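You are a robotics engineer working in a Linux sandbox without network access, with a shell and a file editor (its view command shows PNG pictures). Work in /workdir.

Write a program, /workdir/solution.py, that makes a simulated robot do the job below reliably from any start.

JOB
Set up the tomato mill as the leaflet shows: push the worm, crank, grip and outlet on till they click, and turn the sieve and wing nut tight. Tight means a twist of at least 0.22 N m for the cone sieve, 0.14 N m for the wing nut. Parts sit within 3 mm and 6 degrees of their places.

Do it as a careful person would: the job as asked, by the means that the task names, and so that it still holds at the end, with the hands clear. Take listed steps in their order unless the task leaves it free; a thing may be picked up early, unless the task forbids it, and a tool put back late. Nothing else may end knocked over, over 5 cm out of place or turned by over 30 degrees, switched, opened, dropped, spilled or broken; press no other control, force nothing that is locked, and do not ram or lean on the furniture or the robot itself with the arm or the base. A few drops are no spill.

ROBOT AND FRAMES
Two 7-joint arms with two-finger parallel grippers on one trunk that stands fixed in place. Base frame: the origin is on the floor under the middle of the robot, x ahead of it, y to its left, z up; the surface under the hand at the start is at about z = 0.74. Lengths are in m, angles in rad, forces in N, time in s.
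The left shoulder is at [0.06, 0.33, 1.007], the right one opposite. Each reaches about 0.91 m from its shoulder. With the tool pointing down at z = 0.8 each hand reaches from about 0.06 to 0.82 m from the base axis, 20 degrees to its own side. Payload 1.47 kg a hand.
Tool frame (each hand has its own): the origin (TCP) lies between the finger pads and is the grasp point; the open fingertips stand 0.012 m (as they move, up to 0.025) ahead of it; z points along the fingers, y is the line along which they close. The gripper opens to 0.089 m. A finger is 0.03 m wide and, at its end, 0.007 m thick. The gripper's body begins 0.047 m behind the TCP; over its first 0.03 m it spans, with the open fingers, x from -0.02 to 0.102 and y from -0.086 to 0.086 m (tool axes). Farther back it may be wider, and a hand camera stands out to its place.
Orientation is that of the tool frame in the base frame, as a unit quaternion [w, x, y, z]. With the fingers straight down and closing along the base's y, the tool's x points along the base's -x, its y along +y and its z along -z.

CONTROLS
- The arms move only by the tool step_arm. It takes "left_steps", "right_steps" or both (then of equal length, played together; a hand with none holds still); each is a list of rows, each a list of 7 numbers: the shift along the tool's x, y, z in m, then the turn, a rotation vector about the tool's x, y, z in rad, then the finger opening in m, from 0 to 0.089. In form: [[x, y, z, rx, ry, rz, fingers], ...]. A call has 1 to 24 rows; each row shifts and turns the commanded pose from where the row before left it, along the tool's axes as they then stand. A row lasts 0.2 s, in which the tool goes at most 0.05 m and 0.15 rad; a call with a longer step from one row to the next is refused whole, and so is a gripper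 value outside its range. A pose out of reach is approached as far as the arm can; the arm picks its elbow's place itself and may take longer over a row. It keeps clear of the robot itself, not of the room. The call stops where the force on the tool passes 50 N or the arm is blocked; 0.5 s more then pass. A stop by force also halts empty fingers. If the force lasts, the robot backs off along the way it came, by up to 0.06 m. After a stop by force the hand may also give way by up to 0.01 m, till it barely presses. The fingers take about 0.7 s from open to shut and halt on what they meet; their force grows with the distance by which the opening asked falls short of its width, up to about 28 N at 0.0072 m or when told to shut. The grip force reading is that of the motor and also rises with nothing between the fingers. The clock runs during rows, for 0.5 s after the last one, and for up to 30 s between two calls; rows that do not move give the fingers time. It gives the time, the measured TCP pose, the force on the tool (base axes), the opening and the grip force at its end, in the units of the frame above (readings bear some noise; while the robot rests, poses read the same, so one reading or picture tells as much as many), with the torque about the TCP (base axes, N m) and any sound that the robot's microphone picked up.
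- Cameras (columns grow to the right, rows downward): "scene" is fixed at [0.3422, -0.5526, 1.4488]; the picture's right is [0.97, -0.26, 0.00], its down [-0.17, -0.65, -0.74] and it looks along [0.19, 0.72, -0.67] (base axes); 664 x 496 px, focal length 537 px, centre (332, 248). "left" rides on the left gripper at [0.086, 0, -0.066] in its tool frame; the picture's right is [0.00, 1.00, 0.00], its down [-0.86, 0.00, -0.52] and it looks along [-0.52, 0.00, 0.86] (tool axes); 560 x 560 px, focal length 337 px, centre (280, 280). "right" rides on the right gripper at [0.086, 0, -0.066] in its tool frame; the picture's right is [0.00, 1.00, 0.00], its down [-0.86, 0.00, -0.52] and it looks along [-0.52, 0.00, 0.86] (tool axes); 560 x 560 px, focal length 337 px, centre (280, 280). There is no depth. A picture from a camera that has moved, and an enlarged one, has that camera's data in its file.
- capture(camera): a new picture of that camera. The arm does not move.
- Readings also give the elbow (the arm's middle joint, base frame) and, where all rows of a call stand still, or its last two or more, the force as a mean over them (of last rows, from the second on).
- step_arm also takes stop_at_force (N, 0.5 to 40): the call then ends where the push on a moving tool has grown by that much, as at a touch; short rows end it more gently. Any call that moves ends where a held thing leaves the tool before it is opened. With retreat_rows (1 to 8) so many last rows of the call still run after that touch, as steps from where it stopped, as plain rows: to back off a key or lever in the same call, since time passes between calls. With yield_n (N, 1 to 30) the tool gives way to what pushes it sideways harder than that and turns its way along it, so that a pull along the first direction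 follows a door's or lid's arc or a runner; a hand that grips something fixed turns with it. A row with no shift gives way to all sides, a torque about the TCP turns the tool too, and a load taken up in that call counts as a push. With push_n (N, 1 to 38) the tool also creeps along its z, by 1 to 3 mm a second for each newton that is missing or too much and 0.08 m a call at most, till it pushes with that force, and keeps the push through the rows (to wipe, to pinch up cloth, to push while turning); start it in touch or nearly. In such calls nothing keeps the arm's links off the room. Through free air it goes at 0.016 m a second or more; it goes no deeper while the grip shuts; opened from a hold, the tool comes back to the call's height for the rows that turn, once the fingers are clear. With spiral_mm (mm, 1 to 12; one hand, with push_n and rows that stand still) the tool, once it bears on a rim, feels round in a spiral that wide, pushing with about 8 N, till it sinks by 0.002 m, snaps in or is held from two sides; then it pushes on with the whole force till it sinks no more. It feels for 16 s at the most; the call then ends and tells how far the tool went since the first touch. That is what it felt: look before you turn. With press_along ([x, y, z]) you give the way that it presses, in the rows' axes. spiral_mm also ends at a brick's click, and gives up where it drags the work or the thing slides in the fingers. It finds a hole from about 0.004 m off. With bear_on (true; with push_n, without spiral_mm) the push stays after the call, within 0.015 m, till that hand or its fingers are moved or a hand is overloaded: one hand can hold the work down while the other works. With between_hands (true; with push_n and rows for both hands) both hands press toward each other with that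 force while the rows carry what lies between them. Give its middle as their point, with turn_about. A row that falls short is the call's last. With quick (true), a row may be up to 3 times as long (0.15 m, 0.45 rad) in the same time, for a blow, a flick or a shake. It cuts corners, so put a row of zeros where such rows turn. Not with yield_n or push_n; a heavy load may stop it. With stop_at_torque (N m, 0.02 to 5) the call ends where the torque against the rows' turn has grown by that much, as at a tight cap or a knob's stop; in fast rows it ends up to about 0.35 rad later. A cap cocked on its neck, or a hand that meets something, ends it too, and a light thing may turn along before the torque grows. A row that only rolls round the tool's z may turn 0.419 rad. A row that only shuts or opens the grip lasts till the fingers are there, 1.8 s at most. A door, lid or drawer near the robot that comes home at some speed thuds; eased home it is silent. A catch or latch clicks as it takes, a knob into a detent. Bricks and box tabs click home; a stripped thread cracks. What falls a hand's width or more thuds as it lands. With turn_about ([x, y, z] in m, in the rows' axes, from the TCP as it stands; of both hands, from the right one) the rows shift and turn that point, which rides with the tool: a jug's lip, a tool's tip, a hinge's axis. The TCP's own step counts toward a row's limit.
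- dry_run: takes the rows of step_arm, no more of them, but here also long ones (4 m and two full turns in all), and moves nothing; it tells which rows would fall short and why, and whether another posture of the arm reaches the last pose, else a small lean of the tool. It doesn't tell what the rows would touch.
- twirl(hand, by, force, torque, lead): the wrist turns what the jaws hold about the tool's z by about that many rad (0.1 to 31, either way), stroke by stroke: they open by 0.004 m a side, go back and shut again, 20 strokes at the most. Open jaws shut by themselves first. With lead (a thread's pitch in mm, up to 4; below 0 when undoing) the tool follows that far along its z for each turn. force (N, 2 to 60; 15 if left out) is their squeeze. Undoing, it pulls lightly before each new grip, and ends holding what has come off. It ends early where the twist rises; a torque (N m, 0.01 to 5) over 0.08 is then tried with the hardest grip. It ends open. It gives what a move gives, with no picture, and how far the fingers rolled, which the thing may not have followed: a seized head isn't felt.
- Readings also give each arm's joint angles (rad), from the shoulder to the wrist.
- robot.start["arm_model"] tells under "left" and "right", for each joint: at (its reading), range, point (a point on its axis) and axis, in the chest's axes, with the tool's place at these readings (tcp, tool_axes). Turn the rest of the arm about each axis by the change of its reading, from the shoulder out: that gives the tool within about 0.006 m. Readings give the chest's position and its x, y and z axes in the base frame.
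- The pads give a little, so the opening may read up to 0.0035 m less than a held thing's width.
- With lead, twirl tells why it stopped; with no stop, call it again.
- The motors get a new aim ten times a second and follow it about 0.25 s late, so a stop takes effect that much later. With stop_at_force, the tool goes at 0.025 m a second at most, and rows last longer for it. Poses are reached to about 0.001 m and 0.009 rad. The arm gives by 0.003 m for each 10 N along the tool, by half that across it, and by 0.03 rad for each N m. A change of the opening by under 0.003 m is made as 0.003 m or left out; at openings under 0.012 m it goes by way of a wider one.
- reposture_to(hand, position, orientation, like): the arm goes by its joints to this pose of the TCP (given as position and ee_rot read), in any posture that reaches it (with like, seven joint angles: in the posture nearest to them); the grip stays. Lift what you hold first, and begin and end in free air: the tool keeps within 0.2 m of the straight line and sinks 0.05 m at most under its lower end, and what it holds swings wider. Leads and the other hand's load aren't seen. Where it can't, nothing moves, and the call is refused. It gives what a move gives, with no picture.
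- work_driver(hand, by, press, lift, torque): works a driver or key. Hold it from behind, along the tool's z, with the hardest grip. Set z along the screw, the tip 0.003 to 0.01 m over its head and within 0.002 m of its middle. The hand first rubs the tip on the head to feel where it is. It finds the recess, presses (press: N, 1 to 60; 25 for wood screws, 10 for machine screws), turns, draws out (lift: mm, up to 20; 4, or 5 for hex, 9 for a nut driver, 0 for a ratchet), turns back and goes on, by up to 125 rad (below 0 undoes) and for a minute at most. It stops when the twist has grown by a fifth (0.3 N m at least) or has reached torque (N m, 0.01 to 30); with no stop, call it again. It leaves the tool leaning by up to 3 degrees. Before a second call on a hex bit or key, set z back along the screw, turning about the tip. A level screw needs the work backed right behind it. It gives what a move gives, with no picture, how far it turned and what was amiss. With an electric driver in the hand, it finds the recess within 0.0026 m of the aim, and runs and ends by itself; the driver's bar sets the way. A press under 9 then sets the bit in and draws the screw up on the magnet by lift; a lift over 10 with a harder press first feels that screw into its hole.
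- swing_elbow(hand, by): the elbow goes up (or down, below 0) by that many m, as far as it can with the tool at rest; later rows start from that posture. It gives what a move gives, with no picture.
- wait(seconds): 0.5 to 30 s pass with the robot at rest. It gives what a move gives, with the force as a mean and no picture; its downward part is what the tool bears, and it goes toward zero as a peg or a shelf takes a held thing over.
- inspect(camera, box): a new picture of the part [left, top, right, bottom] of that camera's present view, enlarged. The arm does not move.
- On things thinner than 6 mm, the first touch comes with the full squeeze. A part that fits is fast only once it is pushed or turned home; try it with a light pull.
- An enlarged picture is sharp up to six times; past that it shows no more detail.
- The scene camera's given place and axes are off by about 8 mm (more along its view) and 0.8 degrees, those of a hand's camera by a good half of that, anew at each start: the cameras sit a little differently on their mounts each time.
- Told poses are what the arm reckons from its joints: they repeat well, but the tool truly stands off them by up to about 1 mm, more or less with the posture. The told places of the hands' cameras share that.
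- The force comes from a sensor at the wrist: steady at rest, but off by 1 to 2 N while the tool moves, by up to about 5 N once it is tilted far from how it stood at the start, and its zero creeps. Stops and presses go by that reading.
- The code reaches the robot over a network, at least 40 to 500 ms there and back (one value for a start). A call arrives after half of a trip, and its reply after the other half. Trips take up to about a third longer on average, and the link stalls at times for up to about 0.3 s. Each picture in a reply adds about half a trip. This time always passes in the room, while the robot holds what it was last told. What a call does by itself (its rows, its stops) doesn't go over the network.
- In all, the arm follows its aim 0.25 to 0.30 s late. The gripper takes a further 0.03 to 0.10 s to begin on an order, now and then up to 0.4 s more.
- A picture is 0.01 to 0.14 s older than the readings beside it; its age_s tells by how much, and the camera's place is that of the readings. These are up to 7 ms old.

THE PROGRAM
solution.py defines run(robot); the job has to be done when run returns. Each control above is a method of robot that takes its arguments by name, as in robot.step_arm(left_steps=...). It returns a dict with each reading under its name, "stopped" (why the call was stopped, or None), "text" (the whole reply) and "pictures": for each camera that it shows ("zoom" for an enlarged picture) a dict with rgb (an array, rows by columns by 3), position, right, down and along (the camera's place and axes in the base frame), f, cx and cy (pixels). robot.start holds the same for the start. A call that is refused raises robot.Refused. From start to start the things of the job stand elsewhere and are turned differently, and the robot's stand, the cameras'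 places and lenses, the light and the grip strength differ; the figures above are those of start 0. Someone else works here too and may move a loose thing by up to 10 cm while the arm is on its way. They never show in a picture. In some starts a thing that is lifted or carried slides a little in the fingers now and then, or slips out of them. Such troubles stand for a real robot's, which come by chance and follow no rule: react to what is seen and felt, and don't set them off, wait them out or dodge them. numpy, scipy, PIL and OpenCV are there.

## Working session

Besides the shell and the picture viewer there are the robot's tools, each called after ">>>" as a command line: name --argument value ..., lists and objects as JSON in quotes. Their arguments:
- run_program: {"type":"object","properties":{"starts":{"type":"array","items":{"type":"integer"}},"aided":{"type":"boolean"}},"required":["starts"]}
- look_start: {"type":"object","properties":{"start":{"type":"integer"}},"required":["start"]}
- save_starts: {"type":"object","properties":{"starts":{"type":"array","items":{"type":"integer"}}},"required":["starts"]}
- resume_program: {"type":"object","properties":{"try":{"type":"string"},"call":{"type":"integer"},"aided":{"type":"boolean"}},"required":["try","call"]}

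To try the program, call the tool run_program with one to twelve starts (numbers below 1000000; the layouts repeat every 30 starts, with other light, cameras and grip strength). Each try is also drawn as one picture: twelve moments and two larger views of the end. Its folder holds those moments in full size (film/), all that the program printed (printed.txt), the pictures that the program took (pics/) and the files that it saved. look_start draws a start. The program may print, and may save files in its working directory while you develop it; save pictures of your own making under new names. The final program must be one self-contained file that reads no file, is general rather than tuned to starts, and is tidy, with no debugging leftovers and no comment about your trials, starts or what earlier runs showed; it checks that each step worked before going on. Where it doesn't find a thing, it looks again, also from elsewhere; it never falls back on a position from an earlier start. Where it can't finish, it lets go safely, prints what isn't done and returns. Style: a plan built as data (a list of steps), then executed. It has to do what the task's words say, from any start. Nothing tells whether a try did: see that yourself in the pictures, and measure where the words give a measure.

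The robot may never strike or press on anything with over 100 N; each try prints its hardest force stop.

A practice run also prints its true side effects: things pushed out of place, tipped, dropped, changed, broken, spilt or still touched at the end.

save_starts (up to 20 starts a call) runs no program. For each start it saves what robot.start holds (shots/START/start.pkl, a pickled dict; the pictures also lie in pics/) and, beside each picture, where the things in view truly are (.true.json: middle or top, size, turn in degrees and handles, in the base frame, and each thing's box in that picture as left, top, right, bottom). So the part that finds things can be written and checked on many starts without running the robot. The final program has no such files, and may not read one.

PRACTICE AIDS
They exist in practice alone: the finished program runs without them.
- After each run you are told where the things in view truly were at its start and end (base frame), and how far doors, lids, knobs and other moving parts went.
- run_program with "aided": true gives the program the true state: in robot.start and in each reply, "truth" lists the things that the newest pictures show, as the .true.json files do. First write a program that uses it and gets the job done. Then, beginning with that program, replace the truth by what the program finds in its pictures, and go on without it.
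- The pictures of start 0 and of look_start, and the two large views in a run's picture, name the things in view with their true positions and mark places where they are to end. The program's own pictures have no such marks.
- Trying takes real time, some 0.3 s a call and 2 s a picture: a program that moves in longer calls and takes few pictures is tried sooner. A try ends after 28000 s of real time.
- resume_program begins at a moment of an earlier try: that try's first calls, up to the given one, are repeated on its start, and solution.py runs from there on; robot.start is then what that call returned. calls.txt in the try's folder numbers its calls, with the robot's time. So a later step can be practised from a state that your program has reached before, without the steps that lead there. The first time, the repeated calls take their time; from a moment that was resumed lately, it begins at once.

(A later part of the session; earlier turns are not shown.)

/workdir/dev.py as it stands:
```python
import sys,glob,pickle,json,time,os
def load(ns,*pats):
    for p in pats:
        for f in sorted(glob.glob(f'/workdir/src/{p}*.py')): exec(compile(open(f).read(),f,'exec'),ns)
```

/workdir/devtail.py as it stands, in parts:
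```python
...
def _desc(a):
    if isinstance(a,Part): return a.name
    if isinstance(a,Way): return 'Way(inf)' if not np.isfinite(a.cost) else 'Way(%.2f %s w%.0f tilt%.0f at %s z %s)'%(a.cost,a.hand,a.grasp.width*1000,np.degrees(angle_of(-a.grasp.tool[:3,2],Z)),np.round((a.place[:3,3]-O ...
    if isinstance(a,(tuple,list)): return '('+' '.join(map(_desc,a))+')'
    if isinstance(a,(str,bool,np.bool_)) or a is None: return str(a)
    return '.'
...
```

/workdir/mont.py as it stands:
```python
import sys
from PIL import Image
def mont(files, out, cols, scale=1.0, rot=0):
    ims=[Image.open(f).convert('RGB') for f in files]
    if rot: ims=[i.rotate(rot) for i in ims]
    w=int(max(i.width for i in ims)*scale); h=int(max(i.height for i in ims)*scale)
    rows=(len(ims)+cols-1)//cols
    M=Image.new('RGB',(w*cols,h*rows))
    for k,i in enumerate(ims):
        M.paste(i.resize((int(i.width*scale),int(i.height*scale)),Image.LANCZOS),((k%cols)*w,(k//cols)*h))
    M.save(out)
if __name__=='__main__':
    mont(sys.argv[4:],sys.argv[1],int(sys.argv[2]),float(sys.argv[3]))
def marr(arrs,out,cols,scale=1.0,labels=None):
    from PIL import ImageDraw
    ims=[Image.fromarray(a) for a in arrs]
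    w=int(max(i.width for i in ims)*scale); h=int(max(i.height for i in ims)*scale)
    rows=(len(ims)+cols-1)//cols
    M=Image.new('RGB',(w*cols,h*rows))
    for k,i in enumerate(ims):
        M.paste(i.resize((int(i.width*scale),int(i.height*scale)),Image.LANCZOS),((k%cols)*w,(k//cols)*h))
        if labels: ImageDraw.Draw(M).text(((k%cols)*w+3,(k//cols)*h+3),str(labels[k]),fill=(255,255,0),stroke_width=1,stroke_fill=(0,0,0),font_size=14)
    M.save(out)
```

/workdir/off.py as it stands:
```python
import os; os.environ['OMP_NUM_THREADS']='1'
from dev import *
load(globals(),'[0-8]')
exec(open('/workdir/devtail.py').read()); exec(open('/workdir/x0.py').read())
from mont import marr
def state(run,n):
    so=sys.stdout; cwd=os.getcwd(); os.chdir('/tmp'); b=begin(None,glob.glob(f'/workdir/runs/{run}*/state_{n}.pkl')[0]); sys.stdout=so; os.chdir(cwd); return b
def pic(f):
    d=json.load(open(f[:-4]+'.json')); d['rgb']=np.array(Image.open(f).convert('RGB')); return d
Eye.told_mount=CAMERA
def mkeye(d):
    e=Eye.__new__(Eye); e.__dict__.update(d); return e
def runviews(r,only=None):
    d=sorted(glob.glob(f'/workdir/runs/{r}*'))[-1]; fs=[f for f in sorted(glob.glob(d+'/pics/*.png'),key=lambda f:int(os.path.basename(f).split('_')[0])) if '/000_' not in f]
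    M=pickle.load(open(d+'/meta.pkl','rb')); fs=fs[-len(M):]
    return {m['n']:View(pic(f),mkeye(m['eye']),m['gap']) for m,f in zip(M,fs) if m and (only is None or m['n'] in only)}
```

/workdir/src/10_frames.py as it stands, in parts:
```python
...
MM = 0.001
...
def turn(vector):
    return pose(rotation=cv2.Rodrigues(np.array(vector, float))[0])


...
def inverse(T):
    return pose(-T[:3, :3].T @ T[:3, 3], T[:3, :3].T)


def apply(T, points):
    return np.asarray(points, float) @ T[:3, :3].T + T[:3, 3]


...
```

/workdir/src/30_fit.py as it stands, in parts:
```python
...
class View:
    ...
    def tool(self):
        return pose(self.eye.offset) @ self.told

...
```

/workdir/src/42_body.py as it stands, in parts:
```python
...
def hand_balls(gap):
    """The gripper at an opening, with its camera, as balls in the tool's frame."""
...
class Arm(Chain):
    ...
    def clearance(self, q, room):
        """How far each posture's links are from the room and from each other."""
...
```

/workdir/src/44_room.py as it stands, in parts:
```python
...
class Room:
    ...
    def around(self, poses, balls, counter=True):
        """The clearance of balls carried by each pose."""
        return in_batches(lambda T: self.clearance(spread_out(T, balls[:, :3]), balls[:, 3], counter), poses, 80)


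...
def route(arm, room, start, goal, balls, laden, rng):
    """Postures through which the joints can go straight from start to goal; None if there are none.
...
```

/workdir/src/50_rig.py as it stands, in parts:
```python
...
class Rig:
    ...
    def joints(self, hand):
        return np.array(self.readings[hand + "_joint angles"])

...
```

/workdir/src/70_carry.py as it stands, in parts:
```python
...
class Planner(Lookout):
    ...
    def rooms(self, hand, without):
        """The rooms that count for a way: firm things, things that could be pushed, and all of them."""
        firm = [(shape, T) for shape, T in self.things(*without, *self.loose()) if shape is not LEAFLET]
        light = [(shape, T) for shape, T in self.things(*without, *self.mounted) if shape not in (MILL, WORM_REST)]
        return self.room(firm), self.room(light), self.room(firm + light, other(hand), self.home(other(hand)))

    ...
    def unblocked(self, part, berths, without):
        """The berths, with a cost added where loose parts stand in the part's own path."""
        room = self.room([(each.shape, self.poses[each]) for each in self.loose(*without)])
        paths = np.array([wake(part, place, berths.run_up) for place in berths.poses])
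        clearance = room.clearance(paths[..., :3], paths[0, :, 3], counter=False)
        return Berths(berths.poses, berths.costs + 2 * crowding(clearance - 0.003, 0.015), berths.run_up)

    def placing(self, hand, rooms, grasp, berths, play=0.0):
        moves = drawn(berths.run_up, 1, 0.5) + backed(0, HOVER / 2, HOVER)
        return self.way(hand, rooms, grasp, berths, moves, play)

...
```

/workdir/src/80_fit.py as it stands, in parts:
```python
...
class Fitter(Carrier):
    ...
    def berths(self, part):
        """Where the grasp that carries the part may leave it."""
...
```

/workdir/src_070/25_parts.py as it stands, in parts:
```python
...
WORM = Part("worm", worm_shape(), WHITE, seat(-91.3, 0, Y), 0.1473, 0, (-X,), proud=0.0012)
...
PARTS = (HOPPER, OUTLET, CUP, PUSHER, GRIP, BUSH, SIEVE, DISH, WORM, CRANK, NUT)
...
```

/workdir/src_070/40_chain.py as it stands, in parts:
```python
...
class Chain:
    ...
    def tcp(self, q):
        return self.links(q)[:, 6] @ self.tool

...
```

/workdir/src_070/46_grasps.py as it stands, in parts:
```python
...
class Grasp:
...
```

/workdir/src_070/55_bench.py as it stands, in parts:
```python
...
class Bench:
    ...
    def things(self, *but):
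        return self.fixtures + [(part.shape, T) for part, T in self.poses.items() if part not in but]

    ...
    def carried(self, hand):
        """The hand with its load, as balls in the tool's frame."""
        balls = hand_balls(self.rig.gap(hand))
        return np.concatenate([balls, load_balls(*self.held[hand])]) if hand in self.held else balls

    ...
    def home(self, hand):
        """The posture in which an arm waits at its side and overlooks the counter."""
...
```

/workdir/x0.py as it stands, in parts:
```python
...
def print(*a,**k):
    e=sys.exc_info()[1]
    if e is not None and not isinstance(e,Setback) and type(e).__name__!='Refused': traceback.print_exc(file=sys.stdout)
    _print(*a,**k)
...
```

```bash
cd /workdir; echo 57; sed -n 812,826p runs/071_start57/log.txt | sed -e 's/\(left\|right\) joints allow[^]]*\]//;s/F=.*g=/g=/' | cut -c1-220; echo; ./sh 071_start58 223 241 140 | grep -v "put_on\|SNAP" | uniq | tail -22; echo; ./sh 071_start56 176 186 200 | grep -v " rp \| wait"; python mont.py v/a.jpg 3 0.7 runs/071_start56/188_look* runs/071_start56/196_load* runs/071_start56/pics/189_* runs/071_start58/195_look* runs/071_start58/223_load* $(ls runs/071_start58/film/* | sed -n 10p)
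```

```text
57
    597 t=1261.6 step_arm l {'stop_at_force': 8} p=[-187.52  273.79  -45.75] g=54.8/27.6 de 27  
[598] load cup 0.8661102072931741 change in tool [-0.3   0.07 -0.44  0.01  0.02  0.05] middle [-188.5   280.06  -66.35]
[598] > line_up (left .)
    599 t=1264.7 reposture_to l  p=[-152.83  199.85  -18.27] g=54.8/27.6 dq 0.06 like=[ 1.25  0.2  -0.87  2.28 -0.35  0.78 -1.46] q=[ 1.19  0.19 -0.81  2.27 -0.38  0.79 -1.45]  
    600 t=1266.9 reposture_to l  p=[-42.33 200.51 -42.45] g=54.8/28.2 dq 0.18 like=[ 1.24  0.62 -0.92  2.4   0.19 -0.23 -2.48] q=[ 1.26  0.63 -0.98  2.4   0.01 -0.23 -2.32]  
    601 t=1267.9 reposture_to l  p=[-21.92 192.68 -54.04] g=54.8/27.4 dq 0.09 like=[ 1.19  0.7  -0.9   2.32  0.1  -0.24 -2.38] q=[ 1.2   0.71 -0.93  2.32  0.01 -0.23 -2.29]  
    602 t=1269.5 step_arm l {'stop_at_force': 8} p=[-13.52 189.17 -62.83] g=54.8/27.9 de 14  
    603 t=1270.6 step_arm l {'stop_at_force': 8} p=[ -9.72 188.16 -67.93] g=54.8/27.7 de 5  
    604 t=1271.7 step_arm l {'stop_at_force': 8} p=[ -8.62 186.55 -70.62] g=54.8/27.6 de 5  
    605 t=1273.0 step_arm l {'stop_at_force': 8} p=[ -7.42 185.75 -71.62] g=54.8/28.2 de 2  
    606 t=1274.2 step_arm l {'stop_at_force': 8} p=[ -6.32 185.65 -71.82] g=54.8/27.8 de 2  
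    607 t=1275.3 step_arm l {'stop_at_force': 8} p=[ -6.42 185.95 -73.22] g=54.8/27.8 de 2  
    608 t=1276.4 step_arm l {'stop_at_force': 8} p=[ -6.42 185.95 -73.22] g=54.8/27.4 de 1  
    609 t=1277.7 step_arm l {'stop_at_force': 8} p=[ -6.32 184.95 -73.42] g=54.8/28.0 de 2  
    610 t=1278.9 step_arm l {'stop_at_force': 8} p=[ -6.22 184.75 -73.32] g=54.8/27.3 de 1  

turn the wing nut tight: the left arm finds no free way
[228] load wing nut 0.77 change in tool [-0. 0.02 -0.02 0.07 0.12 -0.02] middle [ -43.52 -153.72 -75.71]
[228] > line_up (left .)
turn the wing nut tight: the left arm finds no free way
[228] > put_down (left)
[228] > line_up (left .)
 229 rp l p=[ -46.64 -149.02 -60.73] F=[ 0.8 0. -1. ] g=20.0/28.0 dq 0.05 
 230 wait l {'seconds': 0.5} p=[ -46.64 -149.12 -60.53] F=[ 0.4 0.6 -0.9] g=20.0/28.1 
[231] load wing nut 0.76 change in tool [-0.06 -0.05 0.13 -0.05 -0.2 0.12] middle [ -43.57 -154.08 -77.06]
 232 s l {'stop_at_force': 20} p=[ -47.54 -147.89 -67.07] F=[ 0.7 0.5 -0.6] g=20.0/28.3 de 4 
[232] < line_up (left .) . cpu 0.4
[232] > slide (left . . .)
 233 s l {'stop_at_force': 4} p=[ -47.45 -147.91 -99.57] F=[ 0.1 0.1 -0.3] g=20.0/27.5 de 27 STOP | stopped in row 18 (left hand): the force
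 234 s l {'push_n': 1.6, 'yield_n': 6} p=[ -47.45 -147.91 -99.57] F=[-0.2 0. 1.9] g=20.0/27.3 de 0 
[234] < slide (left . . .) True cpu 0.0
 235 s l p=[ -47.75 -147.92 -100.47] F=[-0.2 -0.2 0.9] g=32.0/0.1 de 0 
 236 s l {'stop_at_force': 15} p=[ -70.14 -117.56 -54.75] F=[ 0.7 0.2 -0.4] g=32.0/0.1 de 63 
[237] close_look left wing nut 0.78 [556.87 115.69 752.01] moved [0.33 0.04]
 238 rp l p=[ -91.52 -118.49 -22.43] F=[ 0.7 -0.2 -0.7] g=32.0/0.1 dq 0.06 
 239 rp l p=[-149.81 7.17 131.91] F=[ 0.8 0.3 -0.8] g=32.0/0.1 dq 0.03 
 240 rp l p=[-225.3 297.06 234.81] F=[ 0.3 0.8 -0.5] g=32.0/0.1 dq 0.03 
 241 wait l {'seconds': 0.5} p=[-225.2 296.76 234.71] F=[ 0.5 0.6 -0.5] g=32.0/0.1 

 176 s r {'push_n': 20.89, 'yield_n': 2} p=[ 0.57 -97.62 16.8 ] F=[ -1. -19.9 1.1] g=11.2/0.3 de 2 
 177 s r {'push_n': 24.89, 'yield_n': 2} p=[ 0.58 -95.72 18. ] F=[ -1.6 -23.6 1.8] g=11.2/0.0 de 3 | heard: snap
 178 s r {'push_n': 1.89, 'yield_n': 2} p=[ -1.62 -96.21 18.3 ] F=[ 0.6 -1.4 -0.2] g=11.2/0.1 de 3 
 179 s r {'stop_at_force': 20} p=[ -1.48 -123.91 17.92] F=[-0.7 -0.5 -0.1] g=11.2/0.1 de 10 
[179] > check (crank)
[182] on mill crank 0.60 194 [ 0.32 0.16 -0.86] tilt 0.7 roll -0.1 middle [ -0.07 -80.93 -45.04]
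[182] SNAPSHOT crank done real 588s cpu 76s rss 341
[182] ===== turn the wing nut tight
[182] > put_on (wing nut)
[182] < boxed_in (wing nut) () cpu 0.0
[182] < handling (wing nut . . ()) (Way(inf) Way(inf)) cpu 0.4
[182] < handling (wing nut . . (hopper outlet cup pusher grip sieve dish)) (Way(inf) Way(inf)) cpu 0.3
[182] < handling (wing nut . . ()) (Way(0.50 right w20 tilt40 at [-210. -120. -130.] z [-0.64 0. -0.77]) Way(0.75 right w20 tilt40 at [ 0. -80. 0.] z [ 0.49 0.77 -0.41])) cpu 1.0
[182] < handling (wing nut . . ()) (Way(inf) Way(inf)) cpu 0.5
[182] < handling (wing nut . . (hopper outlet cup pusher grip sieve dish)) (Way(inf) Way(inf)) cpu 0.4
[182] < handling (wing nut . . () (. . . . . . . . . . . . . . . . . . . . . (Way(1.10 right w42 tilt50 at [-201. -94. -120.] z [-0.56 0.32 -0.77]) Way(2.32 right w42 tilt50 at [-210. -120. -130.] z [
[182] > set_aside (wing nut (. .) .)
[182] < handling (wing nut . . () (. . . . . . . . . . . . . . . . . . . . . (Way(1.31 left w20 tilt10 at [ 11. 166. -130.] z [-0.15 -0.1 -0.98]) Way(1.66 left w20 tilt10 at [-210. -120. -130.] z [ 0.
[182] < handling (wing nut . . () (. . . . . . . . . . . . . . . . . . . . . (Way(2.70 left w42 tilt25 at [ 11. 166. -130.] z [ 0.23 -0.35 -0.91]) Way(5.56 left w42 tilt25 at [-144. 11. -120.] z [ 0.4
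[182] > pick (wing nut Way(1.31 left w20 tilt10 at [ 11. 166. -130.] z [-0.15 -0.1 -0.98])
 185 s l p=[-197.29 282.56 274.28] F=[ 0. -0.5 -0.6] g=35.5/0.1 de 0 Traceback (most recent call last):
  File "/workdir/mont.py", line 13, in <module>
    mont(sys.argv[4:],sys.argv[1],int(sys.argv[2]),float(sys.argv[3]))
    ~~~~^^^^^^^^^^^^^^^^^^^^^^^^^^^^^^^^^^^^^^^^^^^^^^^^^^^^^^^^^^^^^^
  File "/workdir/mont.py", line 4, in mont
    ims=[Image.open(f).convert('RGB') for f in files]
         ~~~~~~~~~~^^^
    fp = builtins.open(filename, "rb")
FileNotFoundError: [Errno 2] No such file or directory: 'runs/071_start56/pics/189_*'
```

View /workdir/v/a.jpg

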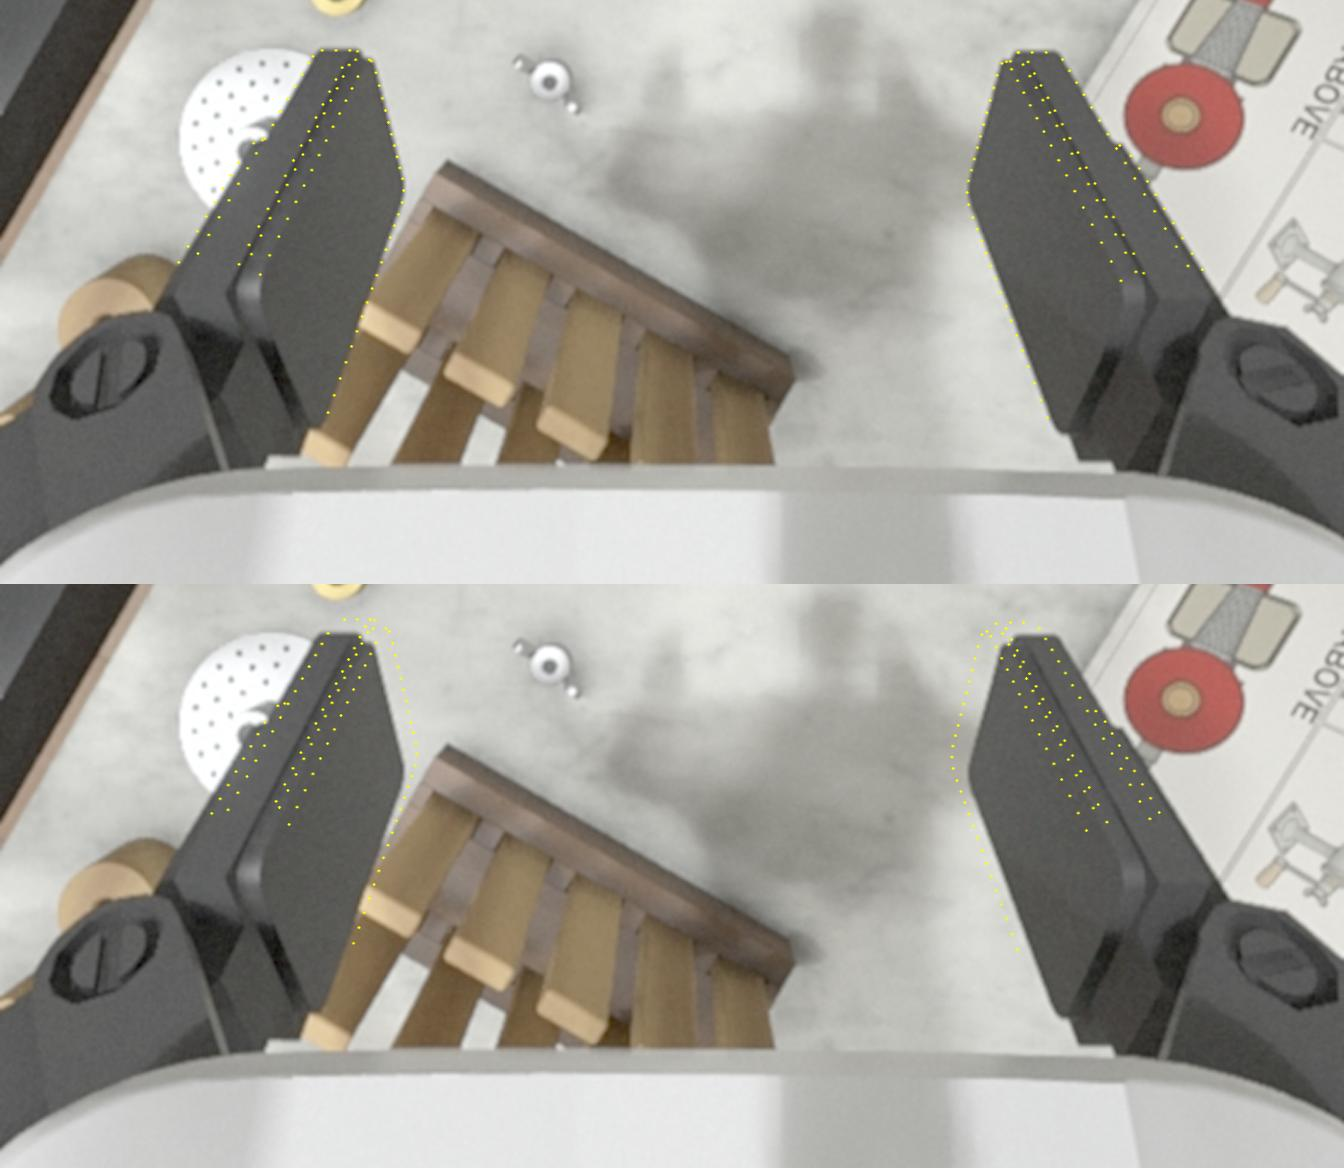

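```bash
cd /workdir; cat > t49.py <<'E'
from off import *
b=state('071_start56',198); arm=b.rig.arms['left']; q=np.array([-0.1,0.34,0.37,2.09,0.,0.84,-2.3]); T=arm.tcp(q)[0]; T[:3,3]=ORG+np.array([12.62,167.31,-62.12])*MM
balls=hand_balls(0.02); print('tool axes',T[:3,:3].T)
for shape,P_ in b.things():
    pts=apply(inverse(T)@P_,shape.skin); d=cdist(pts,balls[:,:3])-balls[:,3]; i,j=np.unravel_index(d.argmin(),d.shape)
    if d.min()<0.04: print([p.name for p in PARTS if p.shape is shape] or [k for k,v in globals().items() if v is shape][:1],d.min()*1000,'point in tool',pts[i]*1000,'ball',balls[j]*1000)
print('worm tip in tool',apply(inverse(T)@b.poses[WORM],[[0,0,.233],[0,0,.21]])*1000)
E
python t49.py; grep "^ *19[3-8] t=" runs/071_start56/log.txt | grep -o "F=.*g=[0-9.]*"; sed -n '/def distance/,/^$/p' src/20_shapes.py; ls runs/071_start56/pics | awk -F_ '$1>=40 && $1<=400' | wc -l; python - <<'E'
import sys; sys.path.insert(0,'/workdir')
from off import *
V=runviews('071_start56',range(187,200)); print(list(V))
Image.fromarray(np.hstack([cv2.resize(V[n].rgb,(560,560)) for n in (189,191)])).save('/workdir/v/a.jpg')
E
```

```text
tool axes [[-0.82 -0.54  0.16]
 [-0.55  0.83 -0.  ]
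 [-0.13 -0.09 -0.99]]
['cup'] 35.240970597937086 point in tool [-34.33 -46.    17.93] ball [-12.   -13.5   17.17   4.2 ]
['worm'] 8.895848159141108 point in tool [ 29.52 -18.3  -58.21] ball [  0. -10. -67.  23.]
worm tip in tool [[ 34.32 -14.46 -57.33]
 [ 46.85 -33.64 -55.27]]
F=[ 0.2  0.  -0.7] M=[-0.03  0.06  0.01] g=35.5
F=[ 0.2  0.  -0.5] M=[-0.02  0.06  0.01] g=20.0
F=[-0.3  1.2 -3.8] M=[ 0.   -0.01 -0.01] g=20.0
F=[ 2.2  4.2 -1.1] M=[-0.2   0.18  0.04] g=20.0
F=[ 0.2  0.  -0.7] M=[-0.03  0.04  0.02] g=20.0
    def distance(self, points):
        corner, step, grid = self.nearest
        cells = np.clip(((points - corner) / step).astype(int), 0, np.array(grid.shape[:3]) - 1)
        return np.linalg.norm(points - grid[tuple(cells.T)], axis=1) - 0.0005

126
[188, 189, 190, 191, 192, 196, 199]
```

View /workdir/v/a.jpg

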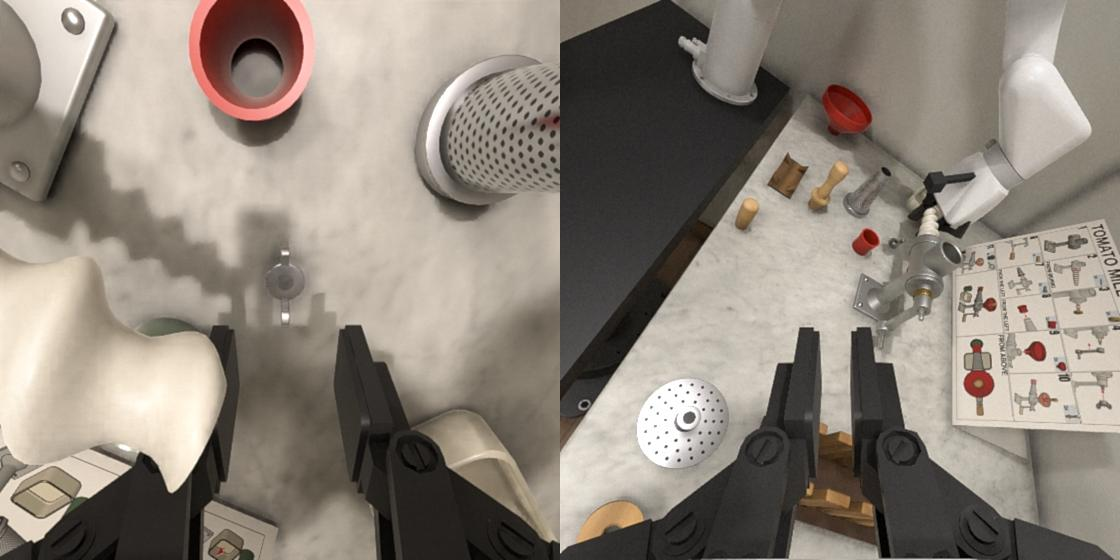

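```bash
cd /workdir; sed -n 1,45p src/25_parts.py | sed -n '/def worm_shape/,/^$/p'; sed -n '/^class Shape/,/def outline/p' src/20_shapes.py | head -60; cat > t49.py <<'E'
from off import *
from off import _desc
b=state('071_start56',198); arm=b.rig.arms['left']; q=np.array([-0.1,0.35,0.37,2.09,0.,0.84,-2.3]); q2=np.array([-0.07,0.13,0.39,1.95,0.16,0.91,-2.46])
tools=arm.tcp(np.linspace(q,q2,11)); print((tools[[0,5,-1],:3,3]-ORG)*1000)
for roll in range(0,360,90):
    print(roll,b.room([(WORM.shape,b.poses[WORM]@turn(Z*np.radians(roll)))]).around(tools,hand_balls(.02),False)*1000)
b=state('071_start58',228); hand='left'; arm=b.rig.arms[hand]; part,T=b.held[hand]
way=b.placing(hand,b.rooms(hand,()),Grasp(inverse(T),.02,.032),b.unblocked(part,b.berths(part),())); print(_desc(way),way.posture,b.rig.joints(hand))
room=b.room(b.things(),'right'); qs=np.linspace(b.rig.joints(hand),way.posture,11)
print(arm.clearance(qs,room)*1000, room.around(arm.tcp(qs),b.carried(hand))*1000)
for nm,a,c in (('start-home',b.rig.joints(hand),b.home(hand)),('home-goal',b.home(hand),way.posture)):
  for k in range(3):
    t=time.process_time(); p=route(arm,room,a,c,b.carried(hand),True,b.rng); print(nm,None if p is None else len(p),time.process_time()-t)
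E
python t49.py
```

```text
def worm_shape():
    z = np.linspace(61.8, 232.5, 150)[:, None]
    round_it = np.arange(16) * 2 * np.pi / 16
    angle = round_it + 2 * np.pi * (z - 62) / 20
    crest, core = np.interp(z, (147.5, 233), (20.55, 10.9)), np.interp(z, (147.5, 233), (12.3, 6.5))
    radius = core + (crest - core) * (0.5 + 0.5 * np.cos(round_it)) ** 1.9
    rings = np.stack([radius * np.cos(angle), radius * np.sin(angle), z + 0 * angle], -1) * MM
    return Shape(lathe([(0, 0), (3.1, 0), (3.9, 0.8), (3.9, 15.4), (5.2, 15.4), (6, 16.2), (6, 62), (0, 62)], sides=24),
                 smooth=[np.concatenate([rings[:1] * Z, rings, rings[-1:] * Z])])

class Shape:
    """A mesh made of stacks of rings; smooth ones have no creases. It tells which edges a camera sees."""

    def __init__(self, *solids, smooth=()):
        edges, triangles, solids = [], [], (*smooth, *solids)
        for rings in solids:
            a, d = rings[:-1], rings[1:]
            b, c = np.roll(a, -1, 1), np.roll(d, -1, 1)
            normal = unit(np.cross(c - a, d - b) / MM ** 2)
            edges.append(np.stack([a, b, normal, np.roll(normal, 1, 0)], 2).reshape(-1, 4, 3))
            edges.append(np.stack([a, d, normal, np.roll(normal, 1, 1)], 2).reshape(-1, 4, 3))
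            triangles += [np.stack(corners, 2).reshape(-1, 3, 3) for corners in ((a, b, c), (a, c, d))]
        creased = np.concatenate([np.full(len(run), k >= 2 * len(smooth)) for k, run in enumerate(edges)])
        edges, triangles = np.concatenate(edges), np.concatenate(triangles)
        real = np.linalg.norm(edges[:, 1] - edges[:, 0], axis=1) > 1e-7
        self.start, self.end, self.side_a, self.side_b = edges[real].transpose(1, 0, 2)
        self.planes = [(side * (self.start + self.end) / 2).sum(1) for side in (self.side_a, self.side_b)]
        self.sharp = creased[real] & ((self.side_a * self.side_b).sum(1) < 0.8)
        normals = np.cross(triangles[:, 1] - triangles[:, 0], triangles[:, 2] - triangles[:, 0])
        area = np.linalg.norm(normals, axis=1) / 2
        real = area > 1e-12
        self.triangles, self.normals, self.areas = triangles[real], unit(normals[real]), area[real]
        self.heights = (self.normals * self.triangles[:, 0]).sum(1)
        self.corners = np.concatenate([rings.reshape(-1, 3) for rings in solids])
        self.middle = (self.corners.min(0) + self.corners.max(0)) / 2
        self.radius = np.linalg.norm(self.corners - self.middle, axis=1).max()
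        self.skin, self.dots = self.surface(int(self.areas.sum() / (2.5 * MM) ** 2)), self.surface(16)

    def front(self, T):
        """The triangles that face a camera, in the camera's frame; T is the shape's pose in it."""
        facing = self.normals @ inverse(T)[:3, 3] > self.heights
        return apply(T, self.triangles[facing].reshape(-1, 3)).reshape(-1, 3, 3)

    def outline(self, eye, count):
[[ 14.48 169.67 -59.79]
 [ 46.86 145.18  15.69]
 [ 65.25 118.14  97.58]]
0 [ 9.4  13.65 17.78 19.41 19.3  19.81 24.29 31.84 40.   40.   40.  ]
90 [ 5.98 10.13 16.72 18.43 16.1  17.13 21.68 32.49 40.   40.   40.  ]
180 [ 5.56  9.04 15.76 17.62 16.44 16.09 21.66 31.82 40.   40.   40.  ]
270 [ 7.22 11.24 16.55 18.4  18.45 18.58 22.01 32.01 40.   40.   40.  ]
Way(1.81 left w20 tilt39 at [ -0. -80.   0.] z [ 0.48  0.77 -0.41]) [-1.42 -1.87  1.49  1.77  0.83  1.12  2.18] [ 1.4   0.64 -1.14  2.28  1.85  0.85  1.13]
[ 35.    35.    35.    35.    35.    35.    35.     3.74 -52.98 -66.93  29.72] [ 10.6   22.35  40.    40.    40.    40.    40.    23.41 -50.27 -18.72   9.78]
start-home 2 1.119100225
start-home 2 0.40706556900000024
start-home 2 0.44338488700000056
home-goal 2 19.664291838
home-goal None 23.967845714000003
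home-goal None 22.513477692000002
```

```bash
cd /workdir; grep NEAR runs/071*/log.txt | sed -e 's/\(left\|right\) joints allow[^]]*\]//;s/F=.*g=/g=/;s/runs.071_//;s/.log.txt://' | cut -c1-210; grep -n "finds no\|stopped on its way" runs/071_start64/log.txt | cut -c1-30; grep -B7 -A3 "stopped on its way" runs/071_start64/log.txt | sed -e 's/\(left\|right\) joints allow[^]]*\]//;s/like=.*//' | cut -c1-170; sed -n '/def nearest/,/^$/p' src/20_shapes.py; sed -n '/^def lathe/,/^$/p;/^def turned_shape/,/^$/p' src/2*.py; grep -n "\.skin" src/*.py | cut -c1-120
```

```text
start48    320 t=633.6 step_arm r {'stop_at_force': 20} p=[  -7.99 -107.47    4.85] g=56.1/0.0 NEAR 7 de 19  
start48    325 t=646.2 step_arm r {'stop_at_force': 20} p=[  -7.49 -107.27    5.25] g=56.1/0.0 NEAR 4 de 46  
start48    326 t=648.3 step_arm r  p=[  -7.39 -107.07    4.35] g=19.2/27.5 NEAR 4 de 1  
start48    330 t=662.3 step_arm r {'stop_at_force': 20} p=[  -7.69 -107.47    4.25] g=56.1/0.0 NEAR 2 de 50  
start55    302 t=562.9 step_arm r {'stop_at_force': 20} p=[  -7.59 -106.97    4.84] g=55.6/0.1 NEAR 7 de 15  
start55    303 t=564.0 step_arm r  p=[  -7.79 -107.47    4.34] g=20.0/28.2 NEAR 7 de 0  
start55    310 t=585.5 step_arm r {'stop_at_force': 20} p=[  -7.39 -107.87    4.54] g=55.6/0.0 NEAR 3 de 25  
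start55    311 t=586.9 step_arm r  p=[  -7.89 -107.77    4.74] g=20.0/26.0 NEAR 3 de 0  
start55    315 t=598.1 step_arm r {'stop_at_force': 20} p=[  -7.19 -107.17    4.44] g=56.0/0.1 NEAR 2 de 50  
start55    316 t=599.3 step_arm r  p=[  -6.79 -107.07    4.13] g=19.2/28.0 NEAR 1 de 0  
start55    320 t=611.1 step_arm r {'stop_at_force': 20} p=[  -7.59 -107.17    4.94] g=56.0/0.1 NEAR -2 de 54  
start64    276 t=560.6 step_arm r {'stop_at_force': 20} p=[  -7.61 -107.      4.52] g=56.0/0.1 NEAR 6 de 84  
777:set the dish under the sie
    563 t=1107.5 reposture_to l  p=[-128.7    46.99  -26.29] F=[-0.2  0.6 -0.9] M=[-0.14  0.03 -0.03] g=4.1/26.3 dq 0.15 
    564 t=1108.6 reposture_to l  p=[-124.52   33.9   -43.8 ] F=[-0.6  0.3 -1.1] M=[-0.13 -0.03 -0.03] g=4.1/26.2 dq 0.08 
    565 t=1109.9 step_arm l {'stop_at_force': 8} p=[-120.93   29.39  -50.4 ] F=[-1.  -0.2  1. ] M=[0.02 0.   0.01] g=4.1/26.2 de 14  
    566 t=1110.9 step_arm l {'stop_at_force': 8} p=[-118.24   26.79  -55.51] F=[-3.5 -0.1  7.3] M=[ 0.58 -0.11  0.24] g=4.3/25.7 de 14  
    567 t=1112.0 step_arm l {'stop_at_force': 8} p=[-114.14   25.49  -60.71] F=[-3.4  0.   8.7] M=[ 0.77 -0.26  0.26] g=4.8/26.3 de 12  
    568 t=1113.3 step_arm l {'stop_at_force': 8} p=[-115.15   24.69  -62.21] F=[-2.5  0.6  4.7] M=[ 0.43 -0.16  0.13] g=4.3/26.2 de 4 STOP  | stopped in row 2 (left hand)
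    569 t=1114.6 step_arm l {'stop_at_force': 20} p=[-120.74   25.8   -57.5 ] F=[ 0.   0.1 -1.4] M=[-0.08  0.04 -0.02] g=4.1/25.9 de 13  
set the dish under the sieve: the left arm stopped on its way: stopped in row 2 (left hand): the force on the tool changed by as much as was asked; the commanded pose now
[569] SNAPSHOT setback real 1602s cpu 262s rss 352
[570] load dish 0.77123751919825 change in tool [ 1.35 -0.11  3.19 -0.55 -1.7  -0.02] middle [-106.45   65.48  -90.55]
[570] > put_on (dish)
    def nearest(self):
        """A grid round the shape that holds the nearest surface point: its corner, its step, the grid."""
        step = max(0.0025, self.radius / 50)
        corner = self.corners.min(0) - 0.04
        grid = np.full((*((self.corners.max(0) + 0.04 - corner) / step).astype(int), 3), np.nan, np.float32)
        grid[tuple(((self.skin - corner) / step).astype(int).T)] = self.skin
        cells = ndimage.distance_transform_edt(np.isnan(grid[..., 0]), return_distances=False, return_indices=True)
        return corner, step, grid[tuple(cells)]

def lathe(profile, place=np.eye(4), sides=40):
    """Rings of a turned solid from (radius, height) pairs in mm, counter-clockwise round its section."""
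    radius, height = np.array(profile, float).T[:, :, None] * MM
    angle = np.arange(sides) * 2 * np.pi / sides
    return apply(place, np.stack([radius * np.cos(angle), radius * np.sin(angle), height + 0 * angle], -1))

def turned_shape(*profile):
    return Shape(lathe(profile + profile[:1] * (profile[0][0] > 0)))

src/20_shapes.py:53:        self.skin, self.dots = self.surface(int(self.areas.sum() / (2.5 * MM) ** 2)), self.surface(1
src/20_shapes.py:93:        grid[tuple(((self.skin - corner) / step).astype(int).T)] = self.skin
src/55_bench.py:9:    points = apply(T, part.shape.skin[::len(part.shape.skin) // 250 + 1])
src/70_carry.py:163:        taken = np.concatenate([apply(T, shape.skin[::len(shape.skin) // 400 + 1]) for shape, T in s
```

```bash
cd /workdir; cat > t49.py <<'E'
from off import *
b=state('071_start64',569); arm=b.rig.arms['left']; q=b.rig.joints('left'); T=b.rig.tool('left'); print(q,'tool axes',T[:3,:3].T, 'camera',(apply(T,(.086,0,-.082))-ORG)*1000)
balls=b.carried('left')
for shape,P_ in b.things():
    pts=apply(inverse(T)@P_,shape.skin[::3]); d=cdist(pts,balls[:,:3])-balls[:,3]; i,j=np.unravel_index(d.argmin(),d.shape)
    if d.min()<0.05: print([p.name for p in PARTS if p.shape is shape] or [k for k,v in globals().items() if v is shape][:1],d.min()*1000,'point in tool',pts[i]*1000,'ball',balls[j]*1000)
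w=apply(T,balls[:,:3]); j=(w[:,2]-balls[:,3]).argmin(); print('lowest',(w[j]-ORG)*1000,balls[j]*1000)
V=runviews('071_start64',range(569,572)); Image.fromarray(V[570].rgb).save('v/a.jpg')
E
python t49.py; ./sh 071_start64 570 590 150 | head -24
```

```text
[ 1.78  0.27 -1.07  2.54 -0.35  0.12 -1.87] tool axes [[-0.89 -0.17 -0.42]
 [-0.14  0.98 -0.11]
 [ 0.43 -0.04 -0.9 ]] camera [-232.7    14.34  -19.39]
['MILL'] 13.618338293268868 point in tool [-44.49  10.71  93.12] ball [-41.46  15.5   78.57   2.  ]
lowest [ -69.3    96.9  -125.48] [-29.57  70.2   80.75   2.  ]
[570] load dish 0.77 change in tool [ 1.35 -0.11 3.19 -0.55 -1.7 -0.02] middle [-106.45 65.48 -90.55]
[570] > put_on (dish)
[570] > line_up (left .)
 571 s l {'stop_at_force': 8} p=[-100.25 -2.1 -45.07] F=[-0.4 0.4 -1.1] g=4.1/26.1 de 14 
 572 s l {'stop_at_force': 8} p=[-110.06 9.37 -54.68] F=[-0.1 0.1 -0.9] g=4.1/26.7 de 6 
 573 s l {'stop_at_force': 8} p=[-117.57 17.46 -59.29] F=[-0.5 -0.3 -1. ] g=4.1/26.0 de 8 
 574 s l {'stop_at_force': 8} p=[-122.38 24.75 -61.7 ] F=[-0.2 -0.1 -1. ] g=4.1/26.3 de 6 
 575 s l {'stop_at_force': 8} p=[-125.49 29.55 -61.9 ] F=[-0.3 0.3 -1.2] g=4.1/26.0 de 7 
 576 s l {'stop_at_force': 8} p=[-126.79 32.05 -60.51] F=[-0.2 0.2 -1.1] g=4.1/26.1 de 6 
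 577 rp l p=[-126.89 34.75 -57.71] F=[ 0. 0.5 -0.9] g=4.1/25.5 dq 0.14 
 578 rp l p=[-126.5 40.86 -52.22] F=[-0.2 -0.1 -1.1] g=4.1/26.2 dq 0.06 
 579 rp l p=[-122.91 53.47 -41.83] F=[-0.5 -0.4 -1.1] g=4.1/26.2 dq 0.32 
 580 rp l p=[-70.61 48.43 -46.63] F=[-0.1 0.1 -1.1] g=4.1/25.8 dq 0.24 
 581 rp l p=[-47.91 50.14 -59.44] F=[-0.7 -0.1 -1.2] g=4.1/26.1 dq 0.06 
 582 rp l p=[-27.93 62.14 -78.15] F=[ 0. -0.2 -0.9] g=4.1/26.2 dq 0.07 
 583 wait l {'seconds': 0.5} p=[-28.23 62.64 -77.95] F=[-0.3 0.1 -0.8] g=4.1/26.0 
[584] load dish 0.77 change in tool [ 0.05 0.19 -0.21 0.67 -0.38 -0.1 ] middle [ 0.45 102.66 -99.47]
 585 s l {'stop_at_force': 20} p=[-27.71 61.34 -84.84] F=[-0.1 0.1 -1. ] g=4.1/26.4 de 9 
[585] < line_up (left .) . cpu 0.9
[585] > slide (left . . . False True)
 586 s l {'stop_at_force': 4} p=[-27.92 60.93 -90.04] F=[0. 0.6 0.6] g=4.1/25.6 de 6 STOP | stopped in row 4 (left hand): the force on the tool change
 587 s l {'push_n': 1.69, 'yield_n': 6} p=[-28.02 62.13 -90.14] F=[-0.1 0.3 -0.1] g=4.1/26.5 de 1 
[587] < slide (left . . . False True) True cpu 0.0
[587] > true_up (dish)
```

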